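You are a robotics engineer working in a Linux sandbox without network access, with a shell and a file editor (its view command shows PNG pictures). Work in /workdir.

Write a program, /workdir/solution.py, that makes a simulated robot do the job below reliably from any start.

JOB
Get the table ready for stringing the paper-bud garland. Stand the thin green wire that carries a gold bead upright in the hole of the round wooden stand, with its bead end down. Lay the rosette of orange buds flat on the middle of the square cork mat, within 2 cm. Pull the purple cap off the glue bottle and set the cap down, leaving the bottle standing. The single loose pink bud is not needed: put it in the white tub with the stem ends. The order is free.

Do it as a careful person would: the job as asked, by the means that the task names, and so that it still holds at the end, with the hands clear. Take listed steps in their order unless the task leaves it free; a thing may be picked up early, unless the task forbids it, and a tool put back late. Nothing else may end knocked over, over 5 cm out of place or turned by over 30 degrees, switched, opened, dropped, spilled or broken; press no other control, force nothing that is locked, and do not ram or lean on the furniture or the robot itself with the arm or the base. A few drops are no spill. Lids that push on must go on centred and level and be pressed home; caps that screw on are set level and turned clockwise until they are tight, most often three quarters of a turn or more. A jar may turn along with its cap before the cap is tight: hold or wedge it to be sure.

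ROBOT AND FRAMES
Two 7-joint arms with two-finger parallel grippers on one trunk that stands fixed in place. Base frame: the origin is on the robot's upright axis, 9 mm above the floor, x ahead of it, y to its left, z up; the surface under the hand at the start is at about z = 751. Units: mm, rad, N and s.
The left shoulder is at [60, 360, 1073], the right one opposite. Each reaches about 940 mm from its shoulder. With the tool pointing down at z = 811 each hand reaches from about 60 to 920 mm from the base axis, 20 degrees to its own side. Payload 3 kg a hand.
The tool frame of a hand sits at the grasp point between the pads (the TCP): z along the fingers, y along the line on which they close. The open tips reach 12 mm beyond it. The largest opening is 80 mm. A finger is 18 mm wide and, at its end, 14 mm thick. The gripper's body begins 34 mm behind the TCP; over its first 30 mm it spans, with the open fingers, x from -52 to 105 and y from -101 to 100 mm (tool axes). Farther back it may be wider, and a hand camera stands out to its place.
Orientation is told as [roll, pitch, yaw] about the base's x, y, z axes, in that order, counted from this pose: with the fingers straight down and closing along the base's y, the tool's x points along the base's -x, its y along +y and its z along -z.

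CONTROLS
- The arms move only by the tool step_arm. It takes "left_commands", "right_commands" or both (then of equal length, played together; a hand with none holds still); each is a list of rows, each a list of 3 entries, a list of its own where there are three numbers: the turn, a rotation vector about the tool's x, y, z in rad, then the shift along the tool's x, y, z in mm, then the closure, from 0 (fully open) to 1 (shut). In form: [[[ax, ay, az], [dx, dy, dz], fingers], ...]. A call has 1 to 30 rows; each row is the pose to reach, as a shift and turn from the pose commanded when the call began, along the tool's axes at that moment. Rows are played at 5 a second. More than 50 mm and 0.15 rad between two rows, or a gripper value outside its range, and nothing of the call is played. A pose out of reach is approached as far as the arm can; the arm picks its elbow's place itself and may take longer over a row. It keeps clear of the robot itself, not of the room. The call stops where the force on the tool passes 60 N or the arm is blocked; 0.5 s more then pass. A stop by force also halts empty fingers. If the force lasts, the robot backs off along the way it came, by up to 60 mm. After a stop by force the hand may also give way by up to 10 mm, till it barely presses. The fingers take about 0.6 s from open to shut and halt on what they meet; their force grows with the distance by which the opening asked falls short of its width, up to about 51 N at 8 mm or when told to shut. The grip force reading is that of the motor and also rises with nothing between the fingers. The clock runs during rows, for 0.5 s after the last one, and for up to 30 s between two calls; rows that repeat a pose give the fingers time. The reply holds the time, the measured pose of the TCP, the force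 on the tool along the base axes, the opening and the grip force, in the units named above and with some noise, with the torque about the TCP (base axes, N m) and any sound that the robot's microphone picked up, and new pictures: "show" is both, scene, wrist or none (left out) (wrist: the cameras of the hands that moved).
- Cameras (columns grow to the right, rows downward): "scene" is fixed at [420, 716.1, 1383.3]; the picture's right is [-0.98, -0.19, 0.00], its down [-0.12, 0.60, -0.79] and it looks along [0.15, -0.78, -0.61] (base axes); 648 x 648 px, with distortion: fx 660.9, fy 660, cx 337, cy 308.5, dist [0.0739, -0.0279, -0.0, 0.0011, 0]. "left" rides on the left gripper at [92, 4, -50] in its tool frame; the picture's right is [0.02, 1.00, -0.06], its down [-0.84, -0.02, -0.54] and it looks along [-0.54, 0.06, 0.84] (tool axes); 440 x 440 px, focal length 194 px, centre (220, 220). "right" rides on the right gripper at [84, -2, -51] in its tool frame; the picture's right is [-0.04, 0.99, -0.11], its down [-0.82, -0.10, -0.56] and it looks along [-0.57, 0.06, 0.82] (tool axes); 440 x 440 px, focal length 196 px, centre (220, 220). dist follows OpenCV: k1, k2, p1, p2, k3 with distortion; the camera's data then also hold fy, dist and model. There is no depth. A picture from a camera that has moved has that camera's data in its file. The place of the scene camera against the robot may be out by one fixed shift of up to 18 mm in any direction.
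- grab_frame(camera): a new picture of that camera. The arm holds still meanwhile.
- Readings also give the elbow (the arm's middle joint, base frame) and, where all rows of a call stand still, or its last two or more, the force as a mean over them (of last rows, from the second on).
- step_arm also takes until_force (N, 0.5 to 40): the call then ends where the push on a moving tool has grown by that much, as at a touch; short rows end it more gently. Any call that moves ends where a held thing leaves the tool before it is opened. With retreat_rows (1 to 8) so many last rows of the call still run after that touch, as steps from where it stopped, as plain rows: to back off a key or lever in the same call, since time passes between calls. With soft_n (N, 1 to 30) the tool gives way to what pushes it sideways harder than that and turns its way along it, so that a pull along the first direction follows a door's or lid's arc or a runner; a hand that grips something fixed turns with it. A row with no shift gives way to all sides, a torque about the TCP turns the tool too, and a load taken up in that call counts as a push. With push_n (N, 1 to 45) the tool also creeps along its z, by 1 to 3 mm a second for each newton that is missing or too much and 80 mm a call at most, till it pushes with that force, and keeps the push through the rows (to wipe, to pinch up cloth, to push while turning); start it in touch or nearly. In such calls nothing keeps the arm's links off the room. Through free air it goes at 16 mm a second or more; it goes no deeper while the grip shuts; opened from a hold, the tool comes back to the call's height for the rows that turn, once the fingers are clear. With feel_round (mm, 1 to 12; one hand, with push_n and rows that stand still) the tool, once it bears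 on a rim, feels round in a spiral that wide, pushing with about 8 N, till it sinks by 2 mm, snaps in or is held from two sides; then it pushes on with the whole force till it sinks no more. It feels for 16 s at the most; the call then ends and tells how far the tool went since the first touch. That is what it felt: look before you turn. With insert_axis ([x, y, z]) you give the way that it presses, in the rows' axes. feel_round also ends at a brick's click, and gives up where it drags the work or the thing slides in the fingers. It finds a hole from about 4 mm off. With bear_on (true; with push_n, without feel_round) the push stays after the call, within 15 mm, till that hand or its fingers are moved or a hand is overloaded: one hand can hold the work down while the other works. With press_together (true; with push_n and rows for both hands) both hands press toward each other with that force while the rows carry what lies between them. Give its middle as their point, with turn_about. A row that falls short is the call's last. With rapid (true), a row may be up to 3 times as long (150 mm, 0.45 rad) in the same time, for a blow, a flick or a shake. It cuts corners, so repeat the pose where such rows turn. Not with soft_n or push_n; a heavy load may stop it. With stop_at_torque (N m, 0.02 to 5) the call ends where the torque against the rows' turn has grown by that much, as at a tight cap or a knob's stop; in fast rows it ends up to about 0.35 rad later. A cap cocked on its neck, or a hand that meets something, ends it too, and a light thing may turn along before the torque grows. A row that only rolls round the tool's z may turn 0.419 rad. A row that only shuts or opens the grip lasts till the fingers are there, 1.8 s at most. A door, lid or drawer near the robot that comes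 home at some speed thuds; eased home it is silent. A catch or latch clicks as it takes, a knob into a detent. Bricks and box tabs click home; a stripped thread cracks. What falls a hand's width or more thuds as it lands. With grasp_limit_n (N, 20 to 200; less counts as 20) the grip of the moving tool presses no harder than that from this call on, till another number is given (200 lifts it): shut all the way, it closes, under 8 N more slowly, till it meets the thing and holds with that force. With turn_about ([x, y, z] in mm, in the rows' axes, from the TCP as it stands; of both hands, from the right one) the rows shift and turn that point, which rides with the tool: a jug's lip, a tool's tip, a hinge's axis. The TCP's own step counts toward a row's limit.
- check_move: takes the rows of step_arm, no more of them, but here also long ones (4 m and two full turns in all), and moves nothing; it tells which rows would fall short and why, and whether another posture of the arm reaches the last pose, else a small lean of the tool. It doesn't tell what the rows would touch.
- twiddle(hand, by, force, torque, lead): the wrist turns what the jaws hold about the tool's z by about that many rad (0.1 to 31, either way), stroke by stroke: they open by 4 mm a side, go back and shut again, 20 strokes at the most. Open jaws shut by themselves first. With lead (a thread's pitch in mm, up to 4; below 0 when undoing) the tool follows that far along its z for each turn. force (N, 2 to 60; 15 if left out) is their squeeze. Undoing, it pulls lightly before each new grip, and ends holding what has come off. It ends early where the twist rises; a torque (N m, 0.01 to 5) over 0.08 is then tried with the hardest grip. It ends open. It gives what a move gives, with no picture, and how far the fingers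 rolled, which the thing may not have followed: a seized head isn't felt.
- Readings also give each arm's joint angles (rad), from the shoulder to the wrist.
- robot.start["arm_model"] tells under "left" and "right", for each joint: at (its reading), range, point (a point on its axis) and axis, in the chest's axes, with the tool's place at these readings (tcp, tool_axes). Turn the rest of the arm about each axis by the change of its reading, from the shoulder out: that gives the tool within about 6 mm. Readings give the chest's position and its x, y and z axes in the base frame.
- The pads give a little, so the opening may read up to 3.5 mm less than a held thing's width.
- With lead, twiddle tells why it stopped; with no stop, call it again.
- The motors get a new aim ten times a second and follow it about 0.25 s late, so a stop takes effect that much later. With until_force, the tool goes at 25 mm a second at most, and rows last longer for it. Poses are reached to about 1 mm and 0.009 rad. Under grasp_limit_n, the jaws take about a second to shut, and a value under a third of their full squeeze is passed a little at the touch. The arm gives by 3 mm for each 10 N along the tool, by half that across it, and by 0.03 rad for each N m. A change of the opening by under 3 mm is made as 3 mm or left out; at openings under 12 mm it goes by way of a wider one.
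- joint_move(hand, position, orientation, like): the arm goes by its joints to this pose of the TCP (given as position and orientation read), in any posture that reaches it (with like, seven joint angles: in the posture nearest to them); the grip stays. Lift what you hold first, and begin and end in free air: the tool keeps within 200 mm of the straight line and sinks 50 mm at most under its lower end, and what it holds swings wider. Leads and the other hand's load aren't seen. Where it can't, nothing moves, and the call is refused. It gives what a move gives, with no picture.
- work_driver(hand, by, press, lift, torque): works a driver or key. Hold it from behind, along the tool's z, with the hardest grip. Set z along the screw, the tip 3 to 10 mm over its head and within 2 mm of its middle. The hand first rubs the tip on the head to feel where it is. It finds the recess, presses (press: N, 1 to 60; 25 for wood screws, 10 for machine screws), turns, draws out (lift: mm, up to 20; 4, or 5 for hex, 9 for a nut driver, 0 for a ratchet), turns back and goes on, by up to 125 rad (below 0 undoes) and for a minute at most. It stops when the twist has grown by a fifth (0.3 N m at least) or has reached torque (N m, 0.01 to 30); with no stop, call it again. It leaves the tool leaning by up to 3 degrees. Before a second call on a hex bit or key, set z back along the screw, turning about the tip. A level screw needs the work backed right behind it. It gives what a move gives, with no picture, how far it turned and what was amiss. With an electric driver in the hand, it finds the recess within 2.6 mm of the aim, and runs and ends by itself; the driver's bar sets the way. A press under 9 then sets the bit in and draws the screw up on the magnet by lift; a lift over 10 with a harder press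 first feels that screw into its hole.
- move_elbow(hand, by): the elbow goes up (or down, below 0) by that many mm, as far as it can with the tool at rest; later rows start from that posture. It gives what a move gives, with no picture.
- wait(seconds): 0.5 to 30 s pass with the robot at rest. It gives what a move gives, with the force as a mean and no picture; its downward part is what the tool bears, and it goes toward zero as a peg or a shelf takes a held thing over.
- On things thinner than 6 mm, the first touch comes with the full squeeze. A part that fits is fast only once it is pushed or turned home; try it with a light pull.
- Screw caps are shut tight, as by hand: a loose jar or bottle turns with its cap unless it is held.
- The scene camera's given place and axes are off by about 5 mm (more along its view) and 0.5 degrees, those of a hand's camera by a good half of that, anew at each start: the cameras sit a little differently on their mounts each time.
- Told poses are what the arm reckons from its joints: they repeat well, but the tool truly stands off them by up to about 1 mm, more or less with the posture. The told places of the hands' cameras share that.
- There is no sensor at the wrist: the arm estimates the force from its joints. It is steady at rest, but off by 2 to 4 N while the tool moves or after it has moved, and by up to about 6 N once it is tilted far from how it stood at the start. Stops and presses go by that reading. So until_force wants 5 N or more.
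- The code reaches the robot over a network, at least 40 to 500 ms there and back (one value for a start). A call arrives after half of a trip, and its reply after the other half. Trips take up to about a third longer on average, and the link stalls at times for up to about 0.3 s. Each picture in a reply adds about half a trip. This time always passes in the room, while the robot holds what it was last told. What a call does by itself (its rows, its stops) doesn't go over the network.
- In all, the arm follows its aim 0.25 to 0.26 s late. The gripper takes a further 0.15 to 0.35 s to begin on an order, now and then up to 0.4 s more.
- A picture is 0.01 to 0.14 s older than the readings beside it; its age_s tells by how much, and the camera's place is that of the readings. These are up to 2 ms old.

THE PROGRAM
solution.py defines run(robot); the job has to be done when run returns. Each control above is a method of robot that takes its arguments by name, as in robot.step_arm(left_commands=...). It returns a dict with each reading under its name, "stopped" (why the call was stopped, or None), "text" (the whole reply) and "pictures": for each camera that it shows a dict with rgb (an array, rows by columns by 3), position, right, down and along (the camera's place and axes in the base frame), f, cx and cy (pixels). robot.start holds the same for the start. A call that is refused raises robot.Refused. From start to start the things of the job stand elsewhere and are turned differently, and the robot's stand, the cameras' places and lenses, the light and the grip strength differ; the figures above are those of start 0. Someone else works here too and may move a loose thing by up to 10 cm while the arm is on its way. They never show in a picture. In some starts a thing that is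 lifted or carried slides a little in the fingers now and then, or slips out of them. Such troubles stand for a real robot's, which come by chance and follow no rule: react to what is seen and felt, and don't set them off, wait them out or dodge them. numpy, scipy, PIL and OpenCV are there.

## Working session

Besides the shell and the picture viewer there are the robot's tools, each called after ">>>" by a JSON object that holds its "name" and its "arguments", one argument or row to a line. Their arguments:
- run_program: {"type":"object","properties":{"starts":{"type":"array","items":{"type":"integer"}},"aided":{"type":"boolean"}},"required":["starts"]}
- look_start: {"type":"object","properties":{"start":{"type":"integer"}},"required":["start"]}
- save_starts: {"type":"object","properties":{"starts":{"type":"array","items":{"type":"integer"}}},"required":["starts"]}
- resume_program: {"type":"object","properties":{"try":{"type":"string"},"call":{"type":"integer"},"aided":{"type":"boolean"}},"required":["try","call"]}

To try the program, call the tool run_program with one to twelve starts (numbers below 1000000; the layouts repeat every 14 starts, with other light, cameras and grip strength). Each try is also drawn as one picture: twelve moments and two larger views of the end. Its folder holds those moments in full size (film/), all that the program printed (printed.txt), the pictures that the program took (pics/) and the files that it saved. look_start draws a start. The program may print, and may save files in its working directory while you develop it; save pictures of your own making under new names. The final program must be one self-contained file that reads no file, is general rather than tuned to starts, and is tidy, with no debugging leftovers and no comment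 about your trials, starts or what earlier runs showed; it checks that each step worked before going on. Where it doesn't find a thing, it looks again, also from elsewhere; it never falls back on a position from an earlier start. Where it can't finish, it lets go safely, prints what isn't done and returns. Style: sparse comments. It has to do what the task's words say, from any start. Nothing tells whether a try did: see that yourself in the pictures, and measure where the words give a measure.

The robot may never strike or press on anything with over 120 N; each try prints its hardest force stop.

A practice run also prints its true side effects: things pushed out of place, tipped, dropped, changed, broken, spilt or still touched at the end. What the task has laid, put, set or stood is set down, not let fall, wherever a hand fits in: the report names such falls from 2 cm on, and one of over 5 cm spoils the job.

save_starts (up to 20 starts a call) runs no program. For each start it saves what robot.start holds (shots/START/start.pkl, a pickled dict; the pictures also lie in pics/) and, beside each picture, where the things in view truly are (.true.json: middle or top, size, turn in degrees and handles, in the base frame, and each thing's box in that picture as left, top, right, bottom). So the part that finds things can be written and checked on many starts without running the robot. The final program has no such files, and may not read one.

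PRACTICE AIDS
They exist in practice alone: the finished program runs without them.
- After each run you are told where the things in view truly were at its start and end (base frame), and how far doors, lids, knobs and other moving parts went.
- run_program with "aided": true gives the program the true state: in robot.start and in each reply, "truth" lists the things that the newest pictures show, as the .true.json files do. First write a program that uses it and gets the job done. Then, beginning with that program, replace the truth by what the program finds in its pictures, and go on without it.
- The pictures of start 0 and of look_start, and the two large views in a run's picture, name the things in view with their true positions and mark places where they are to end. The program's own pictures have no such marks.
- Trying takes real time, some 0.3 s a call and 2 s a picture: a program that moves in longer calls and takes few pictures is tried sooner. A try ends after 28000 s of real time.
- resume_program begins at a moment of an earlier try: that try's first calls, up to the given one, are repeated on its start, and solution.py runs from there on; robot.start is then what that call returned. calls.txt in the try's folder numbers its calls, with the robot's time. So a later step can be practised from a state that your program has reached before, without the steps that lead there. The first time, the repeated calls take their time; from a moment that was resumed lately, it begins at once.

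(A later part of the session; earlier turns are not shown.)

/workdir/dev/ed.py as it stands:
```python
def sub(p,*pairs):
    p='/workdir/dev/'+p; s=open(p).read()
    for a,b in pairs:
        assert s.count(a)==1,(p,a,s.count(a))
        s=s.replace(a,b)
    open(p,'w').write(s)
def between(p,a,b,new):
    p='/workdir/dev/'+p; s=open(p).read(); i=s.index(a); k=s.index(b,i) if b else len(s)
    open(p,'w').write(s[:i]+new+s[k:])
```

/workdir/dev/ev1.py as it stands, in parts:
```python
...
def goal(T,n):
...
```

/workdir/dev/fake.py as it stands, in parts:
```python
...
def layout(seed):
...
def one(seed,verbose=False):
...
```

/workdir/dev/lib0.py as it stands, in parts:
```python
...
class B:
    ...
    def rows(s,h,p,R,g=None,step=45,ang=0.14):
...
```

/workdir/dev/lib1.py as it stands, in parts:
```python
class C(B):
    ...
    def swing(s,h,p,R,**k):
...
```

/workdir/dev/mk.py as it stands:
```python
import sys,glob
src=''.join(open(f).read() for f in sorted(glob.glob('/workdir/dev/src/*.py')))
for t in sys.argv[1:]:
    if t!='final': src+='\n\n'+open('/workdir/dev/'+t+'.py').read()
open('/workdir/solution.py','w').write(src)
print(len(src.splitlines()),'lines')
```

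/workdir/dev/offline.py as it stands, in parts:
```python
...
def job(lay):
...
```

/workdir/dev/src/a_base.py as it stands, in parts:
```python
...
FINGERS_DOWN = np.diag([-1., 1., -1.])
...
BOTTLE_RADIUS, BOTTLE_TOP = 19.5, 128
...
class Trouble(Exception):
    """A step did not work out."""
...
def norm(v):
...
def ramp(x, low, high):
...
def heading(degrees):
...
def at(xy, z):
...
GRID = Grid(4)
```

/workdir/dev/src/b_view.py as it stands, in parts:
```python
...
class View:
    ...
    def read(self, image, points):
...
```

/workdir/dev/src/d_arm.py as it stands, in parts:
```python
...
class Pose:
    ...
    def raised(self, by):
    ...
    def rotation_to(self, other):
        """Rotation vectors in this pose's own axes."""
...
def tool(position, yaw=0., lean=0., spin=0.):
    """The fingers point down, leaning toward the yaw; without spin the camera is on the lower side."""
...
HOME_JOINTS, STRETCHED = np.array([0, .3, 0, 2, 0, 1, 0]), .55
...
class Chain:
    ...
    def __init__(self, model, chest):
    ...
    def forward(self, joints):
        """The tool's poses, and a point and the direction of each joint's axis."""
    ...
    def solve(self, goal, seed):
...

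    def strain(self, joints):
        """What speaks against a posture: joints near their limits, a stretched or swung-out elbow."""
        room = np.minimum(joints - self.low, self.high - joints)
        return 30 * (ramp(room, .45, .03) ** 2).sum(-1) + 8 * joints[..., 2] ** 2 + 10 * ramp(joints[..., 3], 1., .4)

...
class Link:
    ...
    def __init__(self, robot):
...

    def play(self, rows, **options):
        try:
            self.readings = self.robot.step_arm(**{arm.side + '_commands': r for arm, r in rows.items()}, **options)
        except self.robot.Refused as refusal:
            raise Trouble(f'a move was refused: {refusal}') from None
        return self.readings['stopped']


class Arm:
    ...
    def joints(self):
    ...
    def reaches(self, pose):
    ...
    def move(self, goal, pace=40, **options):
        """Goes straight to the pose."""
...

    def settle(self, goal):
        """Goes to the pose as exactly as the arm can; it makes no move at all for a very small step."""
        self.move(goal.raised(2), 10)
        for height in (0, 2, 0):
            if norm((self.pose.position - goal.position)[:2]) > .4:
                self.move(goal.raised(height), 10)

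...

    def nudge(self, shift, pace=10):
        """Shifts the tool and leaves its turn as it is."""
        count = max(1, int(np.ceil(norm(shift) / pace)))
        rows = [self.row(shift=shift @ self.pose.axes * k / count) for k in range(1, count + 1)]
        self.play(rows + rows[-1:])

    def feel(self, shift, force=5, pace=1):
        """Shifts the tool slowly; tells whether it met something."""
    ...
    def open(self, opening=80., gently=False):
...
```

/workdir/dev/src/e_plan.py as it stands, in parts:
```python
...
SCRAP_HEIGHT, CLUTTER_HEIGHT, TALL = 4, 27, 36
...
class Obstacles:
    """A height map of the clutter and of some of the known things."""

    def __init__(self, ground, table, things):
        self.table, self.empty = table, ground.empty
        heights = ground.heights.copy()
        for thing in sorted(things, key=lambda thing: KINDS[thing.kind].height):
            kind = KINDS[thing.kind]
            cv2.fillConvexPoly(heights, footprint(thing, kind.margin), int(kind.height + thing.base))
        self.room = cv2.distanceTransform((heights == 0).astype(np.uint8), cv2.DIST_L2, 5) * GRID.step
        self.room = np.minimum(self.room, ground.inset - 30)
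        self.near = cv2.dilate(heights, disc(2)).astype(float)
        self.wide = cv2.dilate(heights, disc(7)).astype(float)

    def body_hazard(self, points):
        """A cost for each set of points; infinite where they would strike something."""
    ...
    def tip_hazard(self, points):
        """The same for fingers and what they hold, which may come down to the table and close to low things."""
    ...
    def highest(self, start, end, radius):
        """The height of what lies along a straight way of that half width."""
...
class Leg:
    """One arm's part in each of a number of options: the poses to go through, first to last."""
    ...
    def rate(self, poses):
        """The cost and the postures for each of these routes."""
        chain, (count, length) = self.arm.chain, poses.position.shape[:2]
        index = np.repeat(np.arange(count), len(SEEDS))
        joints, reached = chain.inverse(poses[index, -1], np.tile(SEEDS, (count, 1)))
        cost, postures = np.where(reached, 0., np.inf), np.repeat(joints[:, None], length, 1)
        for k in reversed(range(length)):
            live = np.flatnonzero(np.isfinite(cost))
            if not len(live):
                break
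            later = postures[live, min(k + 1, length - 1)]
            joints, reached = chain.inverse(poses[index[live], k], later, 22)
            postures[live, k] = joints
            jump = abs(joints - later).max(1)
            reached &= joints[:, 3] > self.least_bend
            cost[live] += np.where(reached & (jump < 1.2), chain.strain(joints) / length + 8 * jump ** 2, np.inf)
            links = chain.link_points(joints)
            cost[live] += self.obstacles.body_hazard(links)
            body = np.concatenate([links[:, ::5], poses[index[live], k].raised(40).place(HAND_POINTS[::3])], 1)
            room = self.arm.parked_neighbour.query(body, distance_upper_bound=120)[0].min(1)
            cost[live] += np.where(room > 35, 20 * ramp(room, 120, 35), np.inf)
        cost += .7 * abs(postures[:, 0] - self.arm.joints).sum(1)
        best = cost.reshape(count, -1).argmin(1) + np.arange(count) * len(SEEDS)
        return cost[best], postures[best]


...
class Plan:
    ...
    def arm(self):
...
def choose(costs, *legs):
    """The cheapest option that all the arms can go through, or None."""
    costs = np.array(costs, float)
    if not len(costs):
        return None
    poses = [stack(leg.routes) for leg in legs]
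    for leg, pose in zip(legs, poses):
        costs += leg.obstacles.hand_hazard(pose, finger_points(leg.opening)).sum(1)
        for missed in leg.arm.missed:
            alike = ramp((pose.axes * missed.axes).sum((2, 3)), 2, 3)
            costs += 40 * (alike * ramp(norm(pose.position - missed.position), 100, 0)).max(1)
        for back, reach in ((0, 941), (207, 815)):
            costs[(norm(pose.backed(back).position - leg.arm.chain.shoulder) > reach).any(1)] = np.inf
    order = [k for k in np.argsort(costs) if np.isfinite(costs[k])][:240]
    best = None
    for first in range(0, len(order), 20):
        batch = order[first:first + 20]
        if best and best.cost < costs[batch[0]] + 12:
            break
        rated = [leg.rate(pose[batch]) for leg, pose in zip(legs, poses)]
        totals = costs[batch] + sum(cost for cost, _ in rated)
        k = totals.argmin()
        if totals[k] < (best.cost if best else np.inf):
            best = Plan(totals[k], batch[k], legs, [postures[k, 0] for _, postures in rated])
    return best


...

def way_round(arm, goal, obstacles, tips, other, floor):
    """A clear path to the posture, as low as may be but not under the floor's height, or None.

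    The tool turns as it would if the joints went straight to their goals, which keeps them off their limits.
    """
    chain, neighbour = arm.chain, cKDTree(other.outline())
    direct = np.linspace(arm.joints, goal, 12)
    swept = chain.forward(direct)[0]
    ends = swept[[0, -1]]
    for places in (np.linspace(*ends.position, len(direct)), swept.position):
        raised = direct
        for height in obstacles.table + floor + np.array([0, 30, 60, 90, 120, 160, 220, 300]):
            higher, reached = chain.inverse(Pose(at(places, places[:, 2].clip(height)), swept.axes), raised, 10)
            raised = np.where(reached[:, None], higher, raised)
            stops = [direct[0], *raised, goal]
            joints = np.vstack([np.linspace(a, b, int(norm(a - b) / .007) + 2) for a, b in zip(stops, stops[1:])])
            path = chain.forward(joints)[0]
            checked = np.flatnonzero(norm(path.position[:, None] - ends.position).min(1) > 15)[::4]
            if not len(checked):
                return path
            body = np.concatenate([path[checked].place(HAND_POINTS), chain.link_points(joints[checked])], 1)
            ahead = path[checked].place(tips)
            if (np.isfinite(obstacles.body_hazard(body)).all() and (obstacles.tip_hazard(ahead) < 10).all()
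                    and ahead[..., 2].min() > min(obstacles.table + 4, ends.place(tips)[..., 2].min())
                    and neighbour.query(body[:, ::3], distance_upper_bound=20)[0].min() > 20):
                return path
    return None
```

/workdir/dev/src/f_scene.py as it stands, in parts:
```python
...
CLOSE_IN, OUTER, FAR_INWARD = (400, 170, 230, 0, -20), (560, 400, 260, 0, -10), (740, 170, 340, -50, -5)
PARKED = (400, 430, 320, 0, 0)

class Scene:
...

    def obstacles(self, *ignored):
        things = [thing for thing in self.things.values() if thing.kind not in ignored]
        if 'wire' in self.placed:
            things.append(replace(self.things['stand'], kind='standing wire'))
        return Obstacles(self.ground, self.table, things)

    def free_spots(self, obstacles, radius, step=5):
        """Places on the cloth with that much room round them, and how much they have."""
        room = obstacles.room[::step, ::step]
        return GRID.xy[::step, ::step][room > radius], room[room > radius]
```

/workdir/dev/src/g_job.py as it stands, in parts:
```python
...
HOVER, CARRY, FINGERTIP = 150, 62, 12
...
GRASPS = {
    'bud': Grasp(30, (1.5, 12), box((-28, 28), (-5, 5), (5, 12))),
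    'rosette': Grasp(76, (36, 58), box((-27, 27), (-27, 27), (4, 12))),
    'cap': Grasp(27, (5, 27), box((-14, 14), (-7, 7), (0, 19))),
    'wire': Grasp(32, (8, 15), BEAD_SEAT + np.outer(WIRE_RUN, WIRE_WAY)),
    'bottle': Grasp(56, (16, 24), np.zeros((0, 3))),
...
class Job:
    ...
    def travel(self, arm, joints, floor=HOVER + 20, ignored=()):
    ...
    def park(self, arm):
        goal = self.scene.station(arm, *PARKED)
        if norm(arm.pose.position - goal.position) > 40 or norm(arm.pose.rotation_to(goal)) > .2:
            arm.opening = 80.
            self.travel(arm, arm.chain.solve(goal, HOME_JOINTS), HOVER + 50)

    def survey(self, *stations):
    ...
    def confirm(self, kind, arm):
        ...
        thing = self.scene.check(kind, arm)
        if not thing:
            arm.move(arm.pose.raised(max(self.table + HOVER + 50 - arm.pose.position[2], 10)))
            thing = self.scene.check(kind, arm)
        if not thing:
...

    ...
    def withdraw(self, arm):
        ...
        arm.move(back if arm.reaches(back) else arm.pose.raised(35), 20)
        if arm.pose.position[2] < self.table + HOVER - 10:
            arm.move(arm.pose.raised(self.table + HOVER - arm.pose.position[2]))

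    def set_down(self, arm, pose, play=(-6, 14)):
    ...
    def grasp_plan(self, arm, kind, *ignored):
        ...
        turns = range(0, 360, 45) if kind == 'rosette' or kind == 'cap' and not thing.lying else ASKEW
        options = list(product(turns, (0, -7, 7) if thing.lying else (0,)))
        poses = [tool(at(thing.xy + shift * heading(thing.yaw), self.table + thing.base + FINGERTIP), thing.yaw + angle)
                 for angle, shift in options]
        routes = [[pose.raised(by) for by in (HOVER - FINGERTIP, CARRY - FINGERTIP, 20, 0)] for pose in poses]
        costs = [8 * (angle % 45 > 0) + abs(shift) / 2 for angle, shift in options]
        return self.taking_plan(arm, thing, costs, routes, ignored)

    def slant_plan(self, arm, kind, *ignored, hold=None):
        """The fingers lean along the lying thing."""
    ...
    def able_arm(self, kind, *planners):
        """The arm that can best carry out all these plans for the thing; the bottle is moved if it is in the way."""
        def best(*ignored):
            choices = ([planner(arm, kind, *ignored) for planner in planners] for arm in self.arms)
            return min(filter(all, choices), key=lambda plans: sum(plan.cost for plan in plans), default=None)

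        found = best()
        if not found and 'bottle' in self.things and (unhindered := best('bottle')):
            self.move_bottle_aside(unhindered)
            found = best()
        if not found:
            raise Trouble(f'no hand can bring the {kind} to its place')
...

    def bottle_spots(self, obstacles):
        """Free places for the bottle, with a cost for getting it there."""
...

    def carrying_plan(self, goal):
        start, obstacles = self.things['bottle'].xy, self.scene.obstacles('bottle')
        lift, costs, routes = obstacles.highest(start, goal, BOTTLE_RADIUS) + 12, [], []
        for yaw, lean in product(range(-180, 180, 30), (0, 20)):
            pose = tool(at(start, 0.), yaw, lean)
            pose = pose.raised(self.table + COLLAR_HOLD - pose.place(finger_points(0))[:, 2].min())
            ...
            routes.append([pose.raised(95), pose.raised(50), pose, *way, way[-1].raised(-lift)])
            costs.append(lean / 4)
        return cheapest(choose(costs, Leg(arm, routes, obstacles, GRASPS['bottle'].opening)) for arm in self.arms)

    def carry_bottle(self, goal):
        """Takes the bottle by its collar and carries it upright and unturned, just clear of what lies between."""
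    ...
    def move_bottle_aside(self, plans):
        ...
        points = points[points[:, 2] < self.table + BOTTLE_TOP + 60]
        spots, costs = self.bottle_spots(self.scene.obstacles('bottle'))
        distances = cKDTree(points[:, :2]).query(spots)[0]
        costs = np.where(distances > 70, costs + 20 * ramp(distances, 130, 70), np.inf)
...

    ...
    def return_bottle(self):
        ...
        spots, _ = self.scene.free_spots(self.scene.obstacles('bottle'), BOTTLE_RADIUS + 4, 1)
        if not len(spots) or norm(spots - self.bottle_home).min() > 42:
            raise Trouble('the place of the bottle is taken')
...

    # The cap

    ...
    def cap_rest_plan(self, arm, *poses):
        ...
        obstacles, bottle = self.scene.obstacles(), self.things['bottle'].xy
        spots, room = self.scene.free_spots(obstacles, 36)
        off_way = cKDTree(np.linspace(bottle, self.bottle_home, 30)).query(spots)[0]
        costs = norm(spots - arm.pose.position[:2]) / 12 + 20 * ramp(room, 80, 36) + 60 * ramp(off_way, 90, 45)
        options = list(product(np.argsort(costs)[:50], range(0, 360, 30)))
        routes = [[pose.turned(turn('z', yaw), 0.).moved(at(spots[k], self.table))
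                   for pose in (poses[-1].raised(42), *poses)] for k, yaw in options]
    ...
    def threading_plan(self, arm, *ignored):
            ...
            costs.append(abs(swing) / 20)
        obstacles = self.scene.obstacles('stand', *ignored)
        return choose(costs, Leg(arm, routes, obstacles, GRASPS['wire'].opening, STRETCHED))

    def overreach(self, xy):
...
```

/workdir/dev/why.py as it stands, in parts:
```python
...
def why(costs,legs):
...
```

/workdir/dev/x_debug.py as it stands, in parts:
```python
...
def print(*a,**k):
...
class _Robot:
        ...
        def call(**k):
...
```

```bash
cd /workdir/dev && cat moves.py | head -30; python moves.py 02 03 04 2>&1 | cut -c1-200 | tail -40
```

```text
import sys,re,glob,numpy as np
for tag in sys.argv[1:]:
  for d in sorted(glob.glob('/workdir/runs/'+tag)):
    last={}; out=[]; hands={}; held={}
    try: L=open(d+'/trace.txt').readlines()
    except: continue
    for l in L:
        m=re.match(r'\[ *(\d+) +\d+\] +truth (\w+) \[([^]]*)\]',l)
        if m:
            p=np.array(eval(m[3])); k=m[2]; h='inhand' in l
            if k in last and not h and not held.get(k) and abs(p[2]-last[k][2])<3 and np.linalg.norm(p-last[k])>35 and k!='cap' and not any(o[1]==k for o in out): out.append((int(m[1]),k,(p-last[k])[:2].tolist()))
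            last[k]=p; held[k]=held.get(k) or h
    print(d[14:],out)
```

View /workdir/start0/pics/000_scene.png

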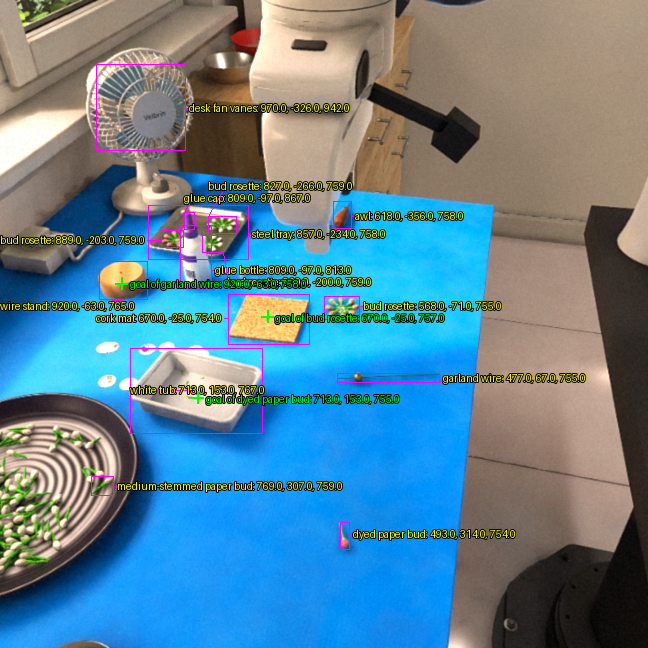

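```bash
cd /workdir/dev && python moves.py '02*' '03*' '04*' 2>&1 | grep -v '\[\]' | cut -c1-200 | tail -40; python moves.py '02*' '03*' '04*' | wc -l
```

```text
024_start9 [(84, 'bottle', [-13.0, -43.0])]
027_start10 [(15, 'stand', [17.0, -56.0])]
030_start18 [(115, 'stand', [-33.0, -39.0])]
035_start14 [(134, 'stand', [-34.0, -11.0])]
042_start10 [(15, 'stand', [12.0, 51.0])]
042_start38 [(18, 'stand', [9.0, -57.0])]
042_start46 [(18, 'stand', [61.0, 60.0])]
042_start60 [(18, 'stand', [-27.0, -65.0])]
57
```

```bash
cd /workdir/dev && python - <<'E'
from ed import *
sub('src/g_job.py',("""        if arm.pose.position[2] < self.table + HOVER - 10:
            arm.move(arm.pose.raised(self.table + HOVER - arm.pose.position[2]))
""","""        arm.rise(self.table + HOVER)
"""),
("""            arm.move(arm.pose.raised(max(self.table + HOVER + 50 - arm.pose.position[2], 10)))
""","""            arm.rise(max(self.table + HOVER + 50, arm.pose.position[2] + 15))
"""),
("""        options = list(product(turns, (0, -7, 7) if thing.lying else (0,)))
        poses = [tool(at(thing.xy + shift * heading(thing.yaw), self.table + thing.base + FINGERTIP), thing.yaw + angle)
                 for angle, shift in options]
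        routes = [[pose.raised(by) for by in (HOVER - FINGERTIP, CARRY - FINGERTIP, 20, 0)] for pose in poses]
        costs = [8 * (angle % 45 > 0) + abs(shift) / 2 for angle, shift in options]
        return""","""        costs, routes = [], []
        for angle, shift, hover in product(turns, (0, -7, 7) if thing.lying else (0,), (HOVER, CARRY + 10)):
            pose = tool(at(thing.xy + shift * heading(thing.yaw), self.table + thing.base), thing.yaw + angle)
            routes.append([pose.raised(by) for by in (hover, CARRY, FINGERTIP + 20, FINGERTIP)])
            costs.append(8 * (angle % 45 > 0) + abs(shift) / 2 + 25 * (hover < HOVER))
        return"""),
("""(0, 20)):
            pose = tool(at(start, 0.), yaw, lean)""","""(0, 20, 40)):
            pose = tool(at(start, 0.), yaw, lean)"""),
("costs.append(lean / 4)","costs.append(lean ** 2 / 80)"),
("""        obstacles = self.scene.obstacles('stand', *ignored)
        return choose(costs, Leg(arm, routes, obstacles, GRASPS['wire'].opening, STRETCHED))
""","""
        def plan(penalty, *more):
            obstacles = self.scene.obstacles('stand', *ignored, *more)
            return choose(np.add(costs, penalty), Leg(arm, routes, obstacles, GRASPS['wire'].opening, STRETCHED))

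        # The height of clutter is only guessed, and the hand comes down on it by feel.
        return plan(0) or plan(100, 'clutter')
"""),
("""        def best(*ignored):
            choices = ([planner(arm, kind, *ignored) for planner in planners] for arm in self.arms)
            return min(filter(all, choices), key=lambda plans: sum(plan.cost for plan in plans), default=None)

        found = best()
        if not found and 'bottle' in self.things and (unhindered := best('bottle')):
            self.move_bottle_aside(unhindered)
            found = best()
""","""        def cost(plans):
            return sum(plan.cost for plan in plans) if plans else np.inf

        def best(*ignored):
            choices = ([planner(arm, kind, *ignored) for planner in planners] for arm in self.arms)
            return min(filter(all, choices), key=cost, default=None)

        found = best()
        if cost(found) > 120 and 'bottle' in self.things and cost(unhindered := best('bottle')) < cost(found) - 60:
            self.move_bottle_aside(unhindered)
            self.survey()
            found = best()
"""))
sub('src/d_arm.py',("""    def settle(self, goal):""","""    def rise(self, height):
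        \"\"\"Goes up to that height, or as near it as the arm reaches.\"\"\"
        poses = (self.pose.raised(by) for by in np.arange(height - self.pose.position[2], 10, -20))
        if pose := next(filter(self.reaches, poses), None):
            self.move(pose)

    def settle(self, goal):"""))
sub('src/f_scene.py',("return Obstacles(self.ground, self.table, things)","return Obstacles(self.ground, self.table, things, SCRAP_HEIGHT if 'clutter' in ignored else CLUTTER_HEIGHT)"),
("PARKED = (400, 430, 320, 0, 0)","PARKED = (390, 500, 320, 0, 0)"))
sub('src/e_plan.py',("""    def __init__(self, ground, table, things):
        self.table, self.empty = table, ground.empty
        heights = ground.heights.copy()""","""    def __init__(self, ground, table, things, clutter_height=CLUTTER_HEIGHT):
        self.table, self.empty = table, ground.empty
        heights = ground.heights.clip(0, clutter_height)"""))
E
(python fake.py these 0 20 22 32 34 39 40 56 > /tmp/fa.txt & python why.py 16 30 33 43 66 > /tmp/fb.txt; wait); cat /tmp/fa.txt /tmp/fb.txt | grep -v "^    uncapping_plan" | cut -c1-200
```

```text
0 OK 11s 151 calls {'stand': 27, 'bottle': 1}
20 FAIL 9s 119 calls {'bottle': 216} 
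     4x put the bottle back: the bottle is out of reach. @return_bottle/carry_bottle/approach
22 OK 6s 98 calls {}
32 OK 6s 98 calls {}
34 OK 7s 99 calls {}
39 OK 8s 123 calls {}
40 FAIL 10s 82 calls {} 
     4x take the cap off the bottle: the bottle is out of reach. @uncap/carry_bottle/approach
56 FAIL 11s 82 calls {} 
     4x take the cap off the bottle: the bottle is out of reach. @uncap/carry_bottle/approach
    MISS left [862.09 206.96 863.98] [861.87 204.56 870.38] [ 0.54  1.14 -0.47  1.51  0.12 -0.55 -2.75] 0.03
    MISS left [862.09 206.96 863.98] [861.87 204.56 870.38] [ 0.54  1.14 -0.47  1.51  0.12 -0.55 -2.75] 0.03
    MISS left [862.09 206.96 863.98] [861.87 204.56 870.38] [ 0.54  1.14 -0.47  1.51  0.12 -0.55 -2.75] 0.03
    MISS left [862.09 206.96 863.98] [861.87 204.56 870.38] [ 0.54  1.14 -0.47  1.51  0.12 -0.55 -2.75] 0.03
16 FAIL 13s 201 calls {'bottle': 1} 
     4x stand the wire in its hole: the left hand fell short of a pose. @stand_wire/approach/move/move/miss/miss
    {'mat': [592, -24], 'tub': [649, 155], 'wire': [426, 85], 'stand': [919, 180], 'bottle': [779, -376], 'rosette': [591, -24], 'bud': [649, 154], 'cap': [440, -300]}
    grasp_plan left n=16 cost:16 reach:16 hand:0
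    grasp_plan right n=16 cost:16 reach:16 hand:0
    MISS right [ -65.64 -549.17  845.09] [ 300.  -340.   825.5] [ 2.83 -1.69  1.62  3.01  1.64  2.05  2.05] 0.48
    MISS right [ 425.55 -420.82  917.01] [ 300.  -340.   828.5] [-0.62 -0.08  0.05  3.01 -1.01 -0.48 -0.19] 0.31
    MISS right [ 425.28 -418.52  915.35] [ 300.  -340.   828.5] [-0.76 -0.07  0.19  3.01 -1.01 -0.5  -0.19] 0.31
    MISS right [ 425.27 -418.39  915.26] [ 300.  -340.   828.5] [-0.76 -0.07  0.2   3.01 -1.01 -0.5  -0.19] 0.31
    MISS right [ 425.55 -420.82  917.01] [ 300.  -340.   828.5] [-0.62 -0.08  0.05  3.01 -1.01 -0.48 -0.19] 0.31
    MISS right [ 425.28 -418.52  915.35] [ 300.  -340.   828.5] [-0.76 -0.07  0.19  3.01 -1.01 -0.5  -0.19] 0.31
    MISS right [ 425.27 -418.39  915.26] [ 300.  -340.   828.5] [-0.76 -0.07  0.2   3.01 -1.01 -0.5  -0.19] 0.31
    MISS right [ 425.55 -420.82  917.01] [ 300.  -340.   828.5] [-0.62 -0.08  0.05  3.01 -1.01 -0.48 -0.19] 0.31
    MISS right [ 425.28 -418.52  915.35] [ 300.  -340.   828.5] [-0.76 -0.07  0.19  3.01 -1.01 -0.5  -0.19] 0.31
    MISS right [ 425.27 -418.39  915.26] [ 300.  -340.   828.5] [-0.76 -0.07  0.2   3.01 -1.01 -0.5  -0.19] 0.31
    carrying_plan left n=36 cost:36 reach:28 hand:2 ik:2 bend:2 jump:2 links:2 nb:0
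30 FAIL 22s 198 calls {'bottle': 1} 
     1x take the cap off the bottle: the right hand fell short of a pose. @uncap/pull_cap/rest_cap/travel/follow/miss/miss 
     3x take the cap off the bottle: the cap is not to be seen. @uncap/fetch_cap/need
    {'mat': [524, -24], 'tub': [581, 155], 'stand': [508, -204], 'bottle': [440, -116], 'rosette': [523, -23], 'bud': [580, 155]}
33 FAIL 10s 156 calls {} 
     4x lay the rosette on the mat: there is no clear way for the left hand. @transfer/approach/travel
    {'mat': [593, 5], 'tub': [625, 190], 'stand': [843, -50], 'bottle': [479, -141], 'rosette': [392, -111], 'bud': [624, 190], 'cap': [579, -199]}
    threading_plan('wire',) right n=31 cost:31 reach:15 hand:0
    carrying_plan left n=36 cost:36 reach:2 hand:2 ik:1 bend:0 jump:0 links:0 nb:0
    carrying_plan left n=36 cost:36 reach:2 hand:2 ik:0 bend:0 jump:0 links:0 nb:0
43 FAIL 14s 112 calls {'bottle': 1} 
     4x stand the wire in its hole: there is no room to move the bottle aside. @stand_wire/able_arm/move_bottle_aside
    {'mat': [640, -137], 'tub': [667, 60], 'wire': [496, -55], 'stand': [895, -89], 'bottle': [764, -180], 'rosette': [640, -136], 'bud': [666, 60], 'cap': [480, -159]}
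    carrying_plan right n=36 cost:36 reach:25 hand:7 ik:5 bend:0 jump:0 links:0 nb:0
66 FAIL 10s 121 calls {'bottle': 349} 
     4x put the bottle back: the bottle is out of reach. @return_bottle/carry_bottle/approach
    {'mat': [699, 39], 'tub': [721, 218], 'stand': [607, -191], 'bottle': [559, -59], 'rosette': [699, 38], 'bud': [720, 218], 'cap': [500, -160]}
```

```bash
cd /workdir/dev && cat > /tmp/c.py <<'E'
import sys; sys.path.insert(0,'/workdir/dev')
from fake import *
np.set_printoptions(precision=2,suppress=True,linewidth=200)
import inspect
src=open('/workdir/dev/src/e_plan.py').read(); src=src[src.index('def way_round'):]
src=src.replace("            if (np.isfinite(obstacles.body","            INFO.append((int(height-obstacles.table),len(checked),np.flatnonzero(~np.isfinite(obstacles.body_hazard(body))),np.flatnonzero(obstacles.tip_hazard(ahead)>=10),round(neighbour.query(body[:, ::3])[0].min())))\n            if (np.isfinite(obstacles.body").replace("    chain, nei","    INFO=[]\n    chain, nei").replace("    return None","    __builtins__['print'](arm.joints,goal,ends.position,*INFO[::3],sep='\\n'); raise SystemExit")
exec(src,sol.__dict__)
one(int(sys.argv[1]))
E
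python /tmp/c.py 33 | cut -c1-200
```

```text
[ 0.94  0.46  0.02  2.12 -0.01  0.56  1.1 ]
[ 0.57  0.61  0.01  1.86 -0.01  0.67  0.94]
[[ 392.01 -111.01  830.  ]
 [ 593.      5.    830.  ]]
(62, 20, array([ 0,  1,  2,  3,  4,  5,  6,  7,  8,  9, 10, 11]), array([1, 2, 3, 4, 5]), 234)
(152, 38, array([0, 1]), array([], dtype=int64), 196)
(282, 63, array([0, 1]), array([], dtype=int64), 142)
(92, 26, array([ 2,  3,  4,  5,  6,  7,  8,  9, 10, 11, 12, 13, 14, 15]), array([ 4,  5,  6,  7,  8,  9, 10, 11, 12]), 221)
(182, 43, array([0, 1]), array([], dtype=int64), 180)
(362, 77, array([0, 1]), array([], dtype=int64), 128)
```

```bash
cd /workdir/dev && python - <<'E'
from ed import *
sub('src/e_plan.py',("""            checked = np.flatnonzero(norm(path.position[:, None] - ends.position).min(1) > 15)[::4]
""","""            astray = [norm((path.position - end.position)[:, :2]) + 100 * norm(end.rotation_to(path)) for end in ends]
            checked = np.flatnonzero(np.minimum(*astray) > 12)[::4]
"""),
("""    The tool turns as it would if the joints went straight to their goals, which keeps them off their limits.
""","""    The tool turns as it would if the joints went straight to their goals, which keeps them off their limits.
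    Straight over both ends the air is taken to be free.
"""),
("""        cost += .7 * abs(postures[:, 0] - self.arm.joints).sum(1)
""","""        cost += .7 * abs(postures[:, 0] - self.arm.joints).sum(1) + 60 * ramp(chain.room(postures).min((1, 2)), .14, .03)
"""))
sub('src/d_arm.py',("""    def strain(self, joints):
""","""    def room(self, joints):
        return np.minimum(joints - self.low, self.high - joints)

    def strain(self, joints):
"""),("""        room = np.minimum(joints - self.low, self.high - joints)
        return 30 * (ramp(room, .45, .03) ** 2).sum(-1) + 8""","""        cramped = (ramp(self.room(joints), .45, .03) ** 2).sum(-1)
        return 30 * cramped + 8"""))
sub('src/f_scene.py',("""    def obstacles(self, *ignored):
        things = [thing for thing in self.things.values() if thing.kind not in ignored]
        if 'wire' in self.placed:
""","""    def obstacles(self, *ignored, wire_up=False):
        things = [thing for thing in self.things.values() if thing.kind not in ignored]
        if 'wire' in self.placed or wire_up and 'stand' in self.things:
"""),
("""    def free_spots(self, obstacles, radius, step=5):
        \"\"\"Places on the cloth with that much room round them, and how much they have.\"\"\"
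        room = obstacles.room[::step, ::step]
        return GRID.xy[::step, ::step][room > radius], room[room > radius]
""","""    def free_spots(self, obstacles, radius, step=5):
        \"\"\"Places on the cloth with that much room round them, and a cost for being cramped or hard to reach.\"\"\"
        room = obstacles.room[::step, ::step]
        spots, room = GRID.xy[::step, ::step][room > radius], room[room > radius]
        reach = np.minimum(*(norm(spots - arm.chain.shoulder[:2]) for arm in self.arms))
        return spots, 16 * ramp(room, radius + 40, radius) + 50 * (ramp(reach, 420, 300) + ramp(reach, 700, 830))
"""))
between('src/g_job.py',"    def bottle_spots(self, obstacles):","    def carrying_plan","""    def bottle_spots(self):
        \"\"\"Free places for the bottle, from which it can come back past the standing wire, and their costs.\"\"\"
        start, obstacles = self.things['bottle'].xy, self.scene.obstacles('bottle', wire_up=True)
        spots, costs = self.scene.free_spots(obstacles, BOTTLE_RADIUS + 22)
        near = norm(spots - start) < 480
        spots, costs = spots[near], costs[near]
        hurdles, flanks = np.array([[obstacles.highest(start, spot, radius) for spot in spots]
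                                    for radius in (BOTTLE_RADIUS, 70)])
        costs += norm(spots - start) / 12 + hurdles / 2 + 30 * (flanks > TALL)
        return spots[hurdles <= TALL], costs[hurdles <= TALL]

""")
sub('src/g_job.py',("""        spots, costs = self.bottle_spots(self.scene.obstacles('bottle'))
        distances""","""        spots, costs = self.bottle_spots()
        distances"""),
("""            spots, costs = self.bottle_spots(self.scene.obstacles('bottle'))
""","""            spots, costs = self.bottle_spots()
"""),
("""        spots, room = self.scene.free_spots(obstacles, 36)
""","""        spots, costs = self.scene.free_spots(obstacles, 36)
"""),
("costs = norm(spots - arm.pose.position[:2]) / 12 + 20 * ramp(room, 80, 36) + 60","costs += norm(spots - arm.pose.position[:2]) / 12 + 60"))
between('src/g_job.py',"        if not len(spots) or norm(spots - self.bottle_home).min() > 42:","    # The cap","""        offsets = norm(spots - self.bottle_home)
        for k in np.argsort(offsets)[:(offsets < 42).sum():12]:
            if self.carrying_plan(spots[k]):
                self.bottle_home = spots[k]
                return self.carry_bottle(spots[k])
        raise Trouble('the place of the bottle is not to be reached')

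""")
E
(python fake.py 0 55 > /tmp/fa.txt & python fake.py 55 110 > /tmp/fb.txt; wait); cat /tmp/fa.txt /tmp/fb.txt | grep -v " OK " | cut -c1-200
```

```text
16 FAIL 16s 201 calls {'bottle': 1} 
     4x stand the wire in its hole: the left hand fell short of a pose. @stand_wire/approach/move/move/miss
20 FAIL 12s 120 calls {'bottle': 287} 
     4x put the bottle back: the place of the bottle is not to be reached. @return_bottle
40 FAIL 10s 82 calls {} 
     4x take the cap off the bottle: the bottle is out of reach. @uncap/carry_bottle/approach
56 FAIL 10s 82 calls {} 
     4x take the cap off the bottle: the bottle is out of reach. @uncap/carry_bottle/approach
100 FAIL 7s 86 calls {} 
     4x stand the wire in its hole: no hand can bring the wire to its place. @stand_wire/draw_stand_nearer/able_arm
     3x stand the wire in its hole: the left hand fell short of a pose. @stand_wire/pick/touch_down/move/move/miss
107 FAIL 12s 116 calls {'stand': 17} 
     4x take the cap off the bottle: the bottle is out of reach. @uncap/carry_bottle/approach
```

```bash
cd /workdir/dev && grep -B1 "3x stand" /tmp/fb.txt | head -3; python why.py 100 $(grep -B1 "3x stand" /tmp/fb.txt | head -1 | cut -d' ' -f1) | grep -v "^    uncapping_plan" | cut -c1-200; python - <<'E'
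from fake import *
for s in (20,40,56,107): W=layout(s)[3]; print(s,W['bottle'].xy.astype(int),int(min(norm(W['bottle'].xy-(60,y)) for y in(-360,360))))
E
```

```text
102 OK 9s 127 calls {} 
     3x stand the wire in its hole: the left hand fell short of a pose. @stand_wire/pick/touch_down/move/move/miss
    grasp_plan right n=12 cost:12 reach:12 hand:12 ik:12 bend:0 jump:0 links:0 nb:0
    cane_plan left n=1 cost:1 reach:1 hand:0
    drawing_plan('wire',) left n=54 cost:54 reach:2 hand:2 ik:0 bend:0 jump:0 links:0 nb:0
    cane_plan right n=1 cost:1 reach:1 hand:0
    cane_plan('bottle',) left n=1 cost:1 reach:1 hand:0
    drawing_plan('wire', 'bottle') left n=54 cost:54 reach:2 hand:2 ik:0 bend:0 jump:0 links:0 nb:0
    cane_plan('bottle',) right n=1 cost:1 reach:1 hand:0
100 FAIL 8s 86 calls {} 
     4x stand the wire in its hole: no hand can bring the wire to its place. @stand_wire/draw_stand_nearer/able_arm
    {'mat': [644, 16], 'tub': [701, 195], 'wire': [478, 125], 'stand': [937, -79], 'bottle': [540, -80], 'rosette': [643, 16], 'bud': [701, 194], 'cap': [500, 19]}
    threading_plan('wire',) right n=31 cost:31 reach:30 hand:1 ik:0 bend:0 jump:0 links:0 nb:0
    MISS left [380.3   94.67 790.32] [380.11  94.94 789.79] [ 0.9   0.31 -0.27  2.56 -1.76  0.21  2.05] 0.41
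    MISS left [380.3   94.66 790.32] [380.11  94.94 789.79] [ 0.9   0.31 -0.27  2.56 -1.76  0.21  2.05] 0.41
    MISS left [380.3   94.66 790.32] [380.11  94.94 789.79] [ 0.9   0.31 -0.27  2.56 -1.76  0.21  2.05] 0.41
    threading_plan right n=31 cost:31 reach:30 hand:1 ik:0 bend:0 jump:0 links:0 nb:0
102 OK 9s 127 calls {} 
     3x stand the wire in its hole: the left hand fell short of a pose. @stand_wire/pick/touch_down/move/move/miss/miss
    {'mat': [542, 16], 'tub': [565, 192], 'stand': [647, -70], 'bottle': [537, -85], 'rosette': [542, 16], 'bud': [564, 192], 'cap': [400, -60]}
20 [894 -74] 881
40 [931  40] 928
56 [ 952 -161] 913
107 [904   1] 917
```

```bash
cd /workdir/dev && grep -n "fell short" -B4 ../runs/035_start23/trace.txt | head -7 | cut -c1-190; cat > /tmp/c.py <<'E'
import sys; sys.path.insert(0,'/workdir/dev')
from fake import *
np.set_printoptions(precision=2,suppress=True,linewidth=200)
def sv(ch,q):
    pose,points,hinges=ch.forward(q); J=np.concatenate([np.cross(hinges,pose.position[:,None]-points)/300,hinges],2)
    return np.linalg.svd(J)[1][:,-1]
_r=Leg.rate
def rate(self,poses):
    c,p=_r(self,poses)
    if sys._getframe(4).f_code.co_name in('slant_plan',) or sys._getframe(3).f_code.co_name=='slant_plan':
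        s=str((self.arm.side,c,p[0][:,[2,4,5]].tolist().__repr__()[:0],p[0][[0,1,3]][:,[2,4,5]].ravel(),sv(self.arm.chain,p[0])))
        if s not in SEEN: SEEN.add(s); print(s)
    return c,p
SEEN=set(); Leg.rate=rate
for lay in range(14):
    j=job(lay); j.things['rosette'].xy=j.things['mat'].xy; print(lay)
    for a in j.arms: j.slant_plan(a,'wire','bottle')
one(102)
E
python /tmp/c.py | sed 's/array//g' | cut -c1-170
```

```text
268-[121   247] l 19  [ 438.1 -293.4  874.2] gap 20.8 24.8 F [ 0.2 -0.7  0.8] q [ 0.8  0.9  0.4  1.2 -0.4  1.1 -0.3] 
269-[121   247]    truth bottle [437.0, -294.0, 833.0] 98.0 0 inhand [-0.5 -1.  41.2]
270-[122   248] l 4  [ 438.1 -293.2  874.4] gap 20.8 24.8 F [ 0.5 -0.7  1. ] q [ 0.8  0.9  0.4  1.2 -0.4  1.1 -0.3] 
271-[122   248]    truth bottle [437.0, -294.0, 834.0] 98.0 0 inhand [-0.7 -1.  40.4]
272:[122   248] PRINT Could not stand the wire in its hole: the left hand fell short of a pose.
--
330-[143   297]    truth bottle [522.0, -74.0, 834.0] 98.0 0 inhand [ 0.2 -0.5 40.4]
0
('left', ([11.91]), '', ([-0.17,  0.06,  0.65, -0.28,  0.26,  0.47, -0.64,  0.48,  0.01]), ([0.43, 0.38, 0.31, 0.3 ]))
('right', ([11.13]), '', ([-0.08,  0.05,  0.79, -0.14,  0.14,  0.64, -0.37,  0.27, -0.03]), ([0.43, 0.44, 0.31, 0.31]))
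1
('left', ([15.06]), '', ([-0.15,  0.02,  0.63, -0.27,  0.2 ,  0.42, -0.27,  0.28, -0.34]), ([0.4 , 0.32, 0.19, 0.24]))
('right', ([12.66]), '', ([ 0.03, -0.02,  0.78,  0.05, -0.05,  0.61, -0.51, -0.31,  0.28]), ([0.45, 0.46, 0.33, 0.37]))
2
('left', ([10.77]), '', ([-0.02,  0.01,  0.7 , -0.03,  0.02,  0.5 , -0.41, -0.12, -0.23]), ([0.45, 0.39, 0.25, 0.27]))
('right', ([11.49]), '', ([ 0.03, -0.02,  0.78,  0.06, -0.05,  0.61, -0.51, -0.33,  0.24]), ([0.45, 0.46, 0.31, 0.35]))
3
('left', ([12.18]), '', ([-0.09,  0.02,  0.67, -0.16,  0.12,  0.46, -0.32,  0.11, -0.29]), ([0.43, 0.36, 0.22, 0.26]))
('right', ([11.24]), '', ([ 0.05, -0.03,  0.8 ,  0.09, -0.08,  0.64, -0.44, -0.42,  0.31]), ([0.44, 0.45, 0.33, 0.35]))
4
('left', ([10.94]), '', ([-0.17,  0.06,  0.72, -0.3 ,  0.25,  0.54, -0.54,  0.49, -0.05]), ([0.46, 0.41, 0.26, 0.26]))
('right', ([10.71]), '', ([-0.02,  0.01,  0.81, -0.04,  0.03,  0.64, -0.5 ,  0.  ,  0.06]), ([0.44, 0.45, 0.34, 0.35]))
5
('left', ([14.24]), '', ([-0.23, -0.02,  0.61, -0.41,  0.24,  0.38, -0.55,  0.32, -0.28]), ([0.38, 0.26, 0.17, 0.24]))
('right', ([10.71]), '', ([ 0.02, -0.01,  0.82,  0.04, -0.04,  0.65, -0.5 , -0.22,  0.16]), ([0.44, 0.44, 0.31, 0.35]))
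6
('left', ([12.78]), '', ([-0.25,  0.04,  0.6 , -0.42,  0.35,  0.41, -0.69,  0.68, -0.01]), ([0.38, 0.31, 0.26, 0.25]))
('right', ([11.22]), '', ([-0.21,  0.09,  0.7 , -0.35,  0.33,  0.54, -0.43,  0.65, -0.1 ]), ([0.45, 0.42, 0.22, 0.22]))
7
('left', ([13.54]), '', ([-0.26,  0.06,  0.67, -0.45,  0.36,  0.49, -0.57,  0.77, -0.07]), ([0.42, 0.36, 0.21, 0.2 ]))
('right', ([15.25]), '', ([-0.3 ,  0.  ,  0.62, -0.53,  0.36,  0.41, -0.71,  0.81, -0.03]), ([0.38, 0.28, 0.22, 0.2 ]))
8
('left', ([14.98]), '', ([-0.21,  0.  ,  0.62, -0.38,  0.25,  0.4 , -0.45,  0.35, -0.3 ]), ([0.39, 0.29, 0.17, 0.23]))
('right', ([15.19]), '', ([-0.15,  0.04,  0.67, -0.27,  0.21,  0.48, -0.77,  0.35,  0.15]), ([0.43, 0.37, 0.38, 0.37]))
9
('left', ([12.26]), '', ([ 0.05, -0.02,  0.71,  0.08, -0.07,  0.52, -0.46, -0.34, -0.19]), ([0.46, 0.42, 0.25, 0.26]))
('right', ([13.81]), '', ([-0.05,  0.02,  0.71, -0.09,  0.08,  0.53, -0.66,  0.03,  0.14]), ([0.47, 0.42, 0.37, 0.4 ]))
10
('left', ([10.86]), '', ([-0.23,  0.06,  0.69, -0.41,  0.33,  0.51, -0.52,  0.67, -0.1 ]), ([0.43, 0.38, 0.21, 0.21]))
('right', ([10.1]), '', ([-0.02,  0.01,  0.85, -0.03,  0.03,  0.69, -0.48,  0.02,  0.11]), ([0.42, 0.43, 0.35, 0.37]))
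11
('left', ([14.87]), '', ([-0.2 ,  0.01,  0.6 , -0.35,  0.26,  0.39, -0.33,  0.38, -0.34]), ([0.38, 0.29, 0.18, 0.23]))
('right', ([12.54]), '', ([-0.02,  0.01,  0.71, -0.03,  0.02,  0.53, -0.63, -0.13,  0.18]), ([0.47, 0.43, 0.34, 0.39]))
12
('left', ([11.37]), '', ([-0.13,  0.02,  0.64, -0.24,  0.18,  0.43, -0.44,  0.18, -0.27]), ([0.41, 0.34, 0.22, 0.27]))
('right', ([9.29]), '', ([ 0.03, -0.02,  0.87,  0.06, -0.06,  0.72, -0.42, -0.26,  0.24]), ([0.4 , 0.41, 0.34, 0.37]))
13
('left', ([16.03]), '', ([-0.25, -0.  ,  0.62, -0.46,  0.3 ,  0.4 , -0.82,  0.59,  0.09]), ([0.39, 0.28, 0.3 , 0.29]))
('right', ([16.71]), '', ([-0.11, -0.  ,  0.62, -0.21,  0.13,  0.38, -0.78, -0.17, -0.21]), ([0.4 , 0.29, 0.28, 0.32]))
('left', ([13.63]), '', ([-0.24, -0.05,  0.59, -0.42,  0.21,  0.33, -0.71,  0.19, -0.26]), ([0.38, 0.22, 0.19, 0.27]))
('right', ([8.73]), '', ([-0.11,  0.04,  0.71, -0.21,  0.17,  0.53, -0.68,  0.28,  0.07]), ([0.46, 0.41, 0.36, 0.35]))
('left', ([13.62]), '', ([-0.24, -0.05,  0.59, -0.42,  0.21,  0.33, -0.71,  0.19, -0.26]), ([0.38, 0.22, 0.19, 0.27]))
102 OK 9s 127 calls {} 
     3x stand the wire in its hole: the left hand fell short of a pose. @stand_wire/pick/touch_down/move/move/miss
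```

```bash
cd /workdir/dev && python - <<'E'
from ed import *
sub('src/g_job.py',("""        options = list(product(np.argsort(costs)[:50], range(0, 360, 30)))
""","""        for kind in self.things.keys() & {'wire', 'stand'}:
            costs += 40 * ramp(norm(spots - self.things[kind].xy), 190, 120)
        options = list(product(np.argsort(costs)[:50], range(0, 360, 30)))
"""),("(0, 20, 40)):","(0, 20, 40, 60)):"),
("""            self.travel(arm, arm.chain.solve(goal, HOME_JOINTS), HOVER + 50)
""","""            joints = arm.chain.solve(goal, HOME_JOINTS)
            try:
                self.travel(arm, joints, HOVER + 50)
            except Trouble:
                arm.rise(goal.position[2])
                if arm.load or arm.pose.position[2] < self.table + 240:
                    raise
                arm.swing(goal, joints)
"""))
sub('src/d_arm.py',("""    def play(self, rows, **options):
        try:
            self.readings = self.robot.step_arm(**{arm.side + '_commands': r for arm, r in rows.items()}, **options)
        except self.robot.Refused as refusal:
            raise Trouble(f'a move was refused: {refusal}') from None
        return self.readings['stopped']
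""","""    def call(self, control, **arguments):
        try:
            self.readings = control(**arguments)
        except self.robot.Refused as refusal:
            raise Trouble(f'a move was refused: {refusal}') from None
        return self.readings['stopped']

    def play(self, rows, **options):
        return self.call(self.robot.step_arm, **{arm.side + '_commands': r for arm, r in rows.items()}, **options)
"""),("""    def nudge(self, shift""","""    def swing(self, goal, joints):
        \"\"\"Goes to the pose by the arm's own way, which gets it out of an awkward posture.\"\"\"
        angles = Rotation.from_matrix(goal.axes @ FINGERS_DOWN).as_euler('xyz')
        if stopped := self.link.call(self.link.robot.joint_move, hand=self.side, position=goal.position.tolist(),
                                     orientation=angles.tolist(), like=joints.tolist()):
            raise Trouble(f'the {self.side} hand {stopped}')

    def nudge(self, shift"""))
E
(python fake.py 0 7 > /tmp/fa.txt & python fake.py these 7 8 9 10 11 12 13 100 40 > /tmp/fb.txt; wait); cat /tmp/fa.txt /tmp/fb.txt | cut -c1-200; python mk.py x_debug
```

```text
0 OK 12s 151 calls {'stand': 30, 'bottle': 1}
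1 OK 10s 122 calls {'bottle': 1}
2 OK 13s 151 calls {'stand': 21, 'bottle': 1}
3 OK 6s 96 calls {}
4 OK 8s 124 calls {'stand': 23}
5 OK 7s 97 calls {}
6 OK 9s 125 calls {'bottle': 1}
7 OK 6s 99 calls {}
8 OK 7s 102 calls {}
9 OK 15s 129 calls {'bottle': 2}
10 OK 6s 97 calls {}
11 OK 6s 99 calls {}
12 OK 9s 124 calls {}
13 OK 10s 127 calls {}
100 OK 9s 131 calls {'stand': 23}
40 FAIL 10s 82 calls {} 
     4x take the cap off the bottle: the bottle is out of reach. @uncap/carry_bottle/approach
1856 lines
```

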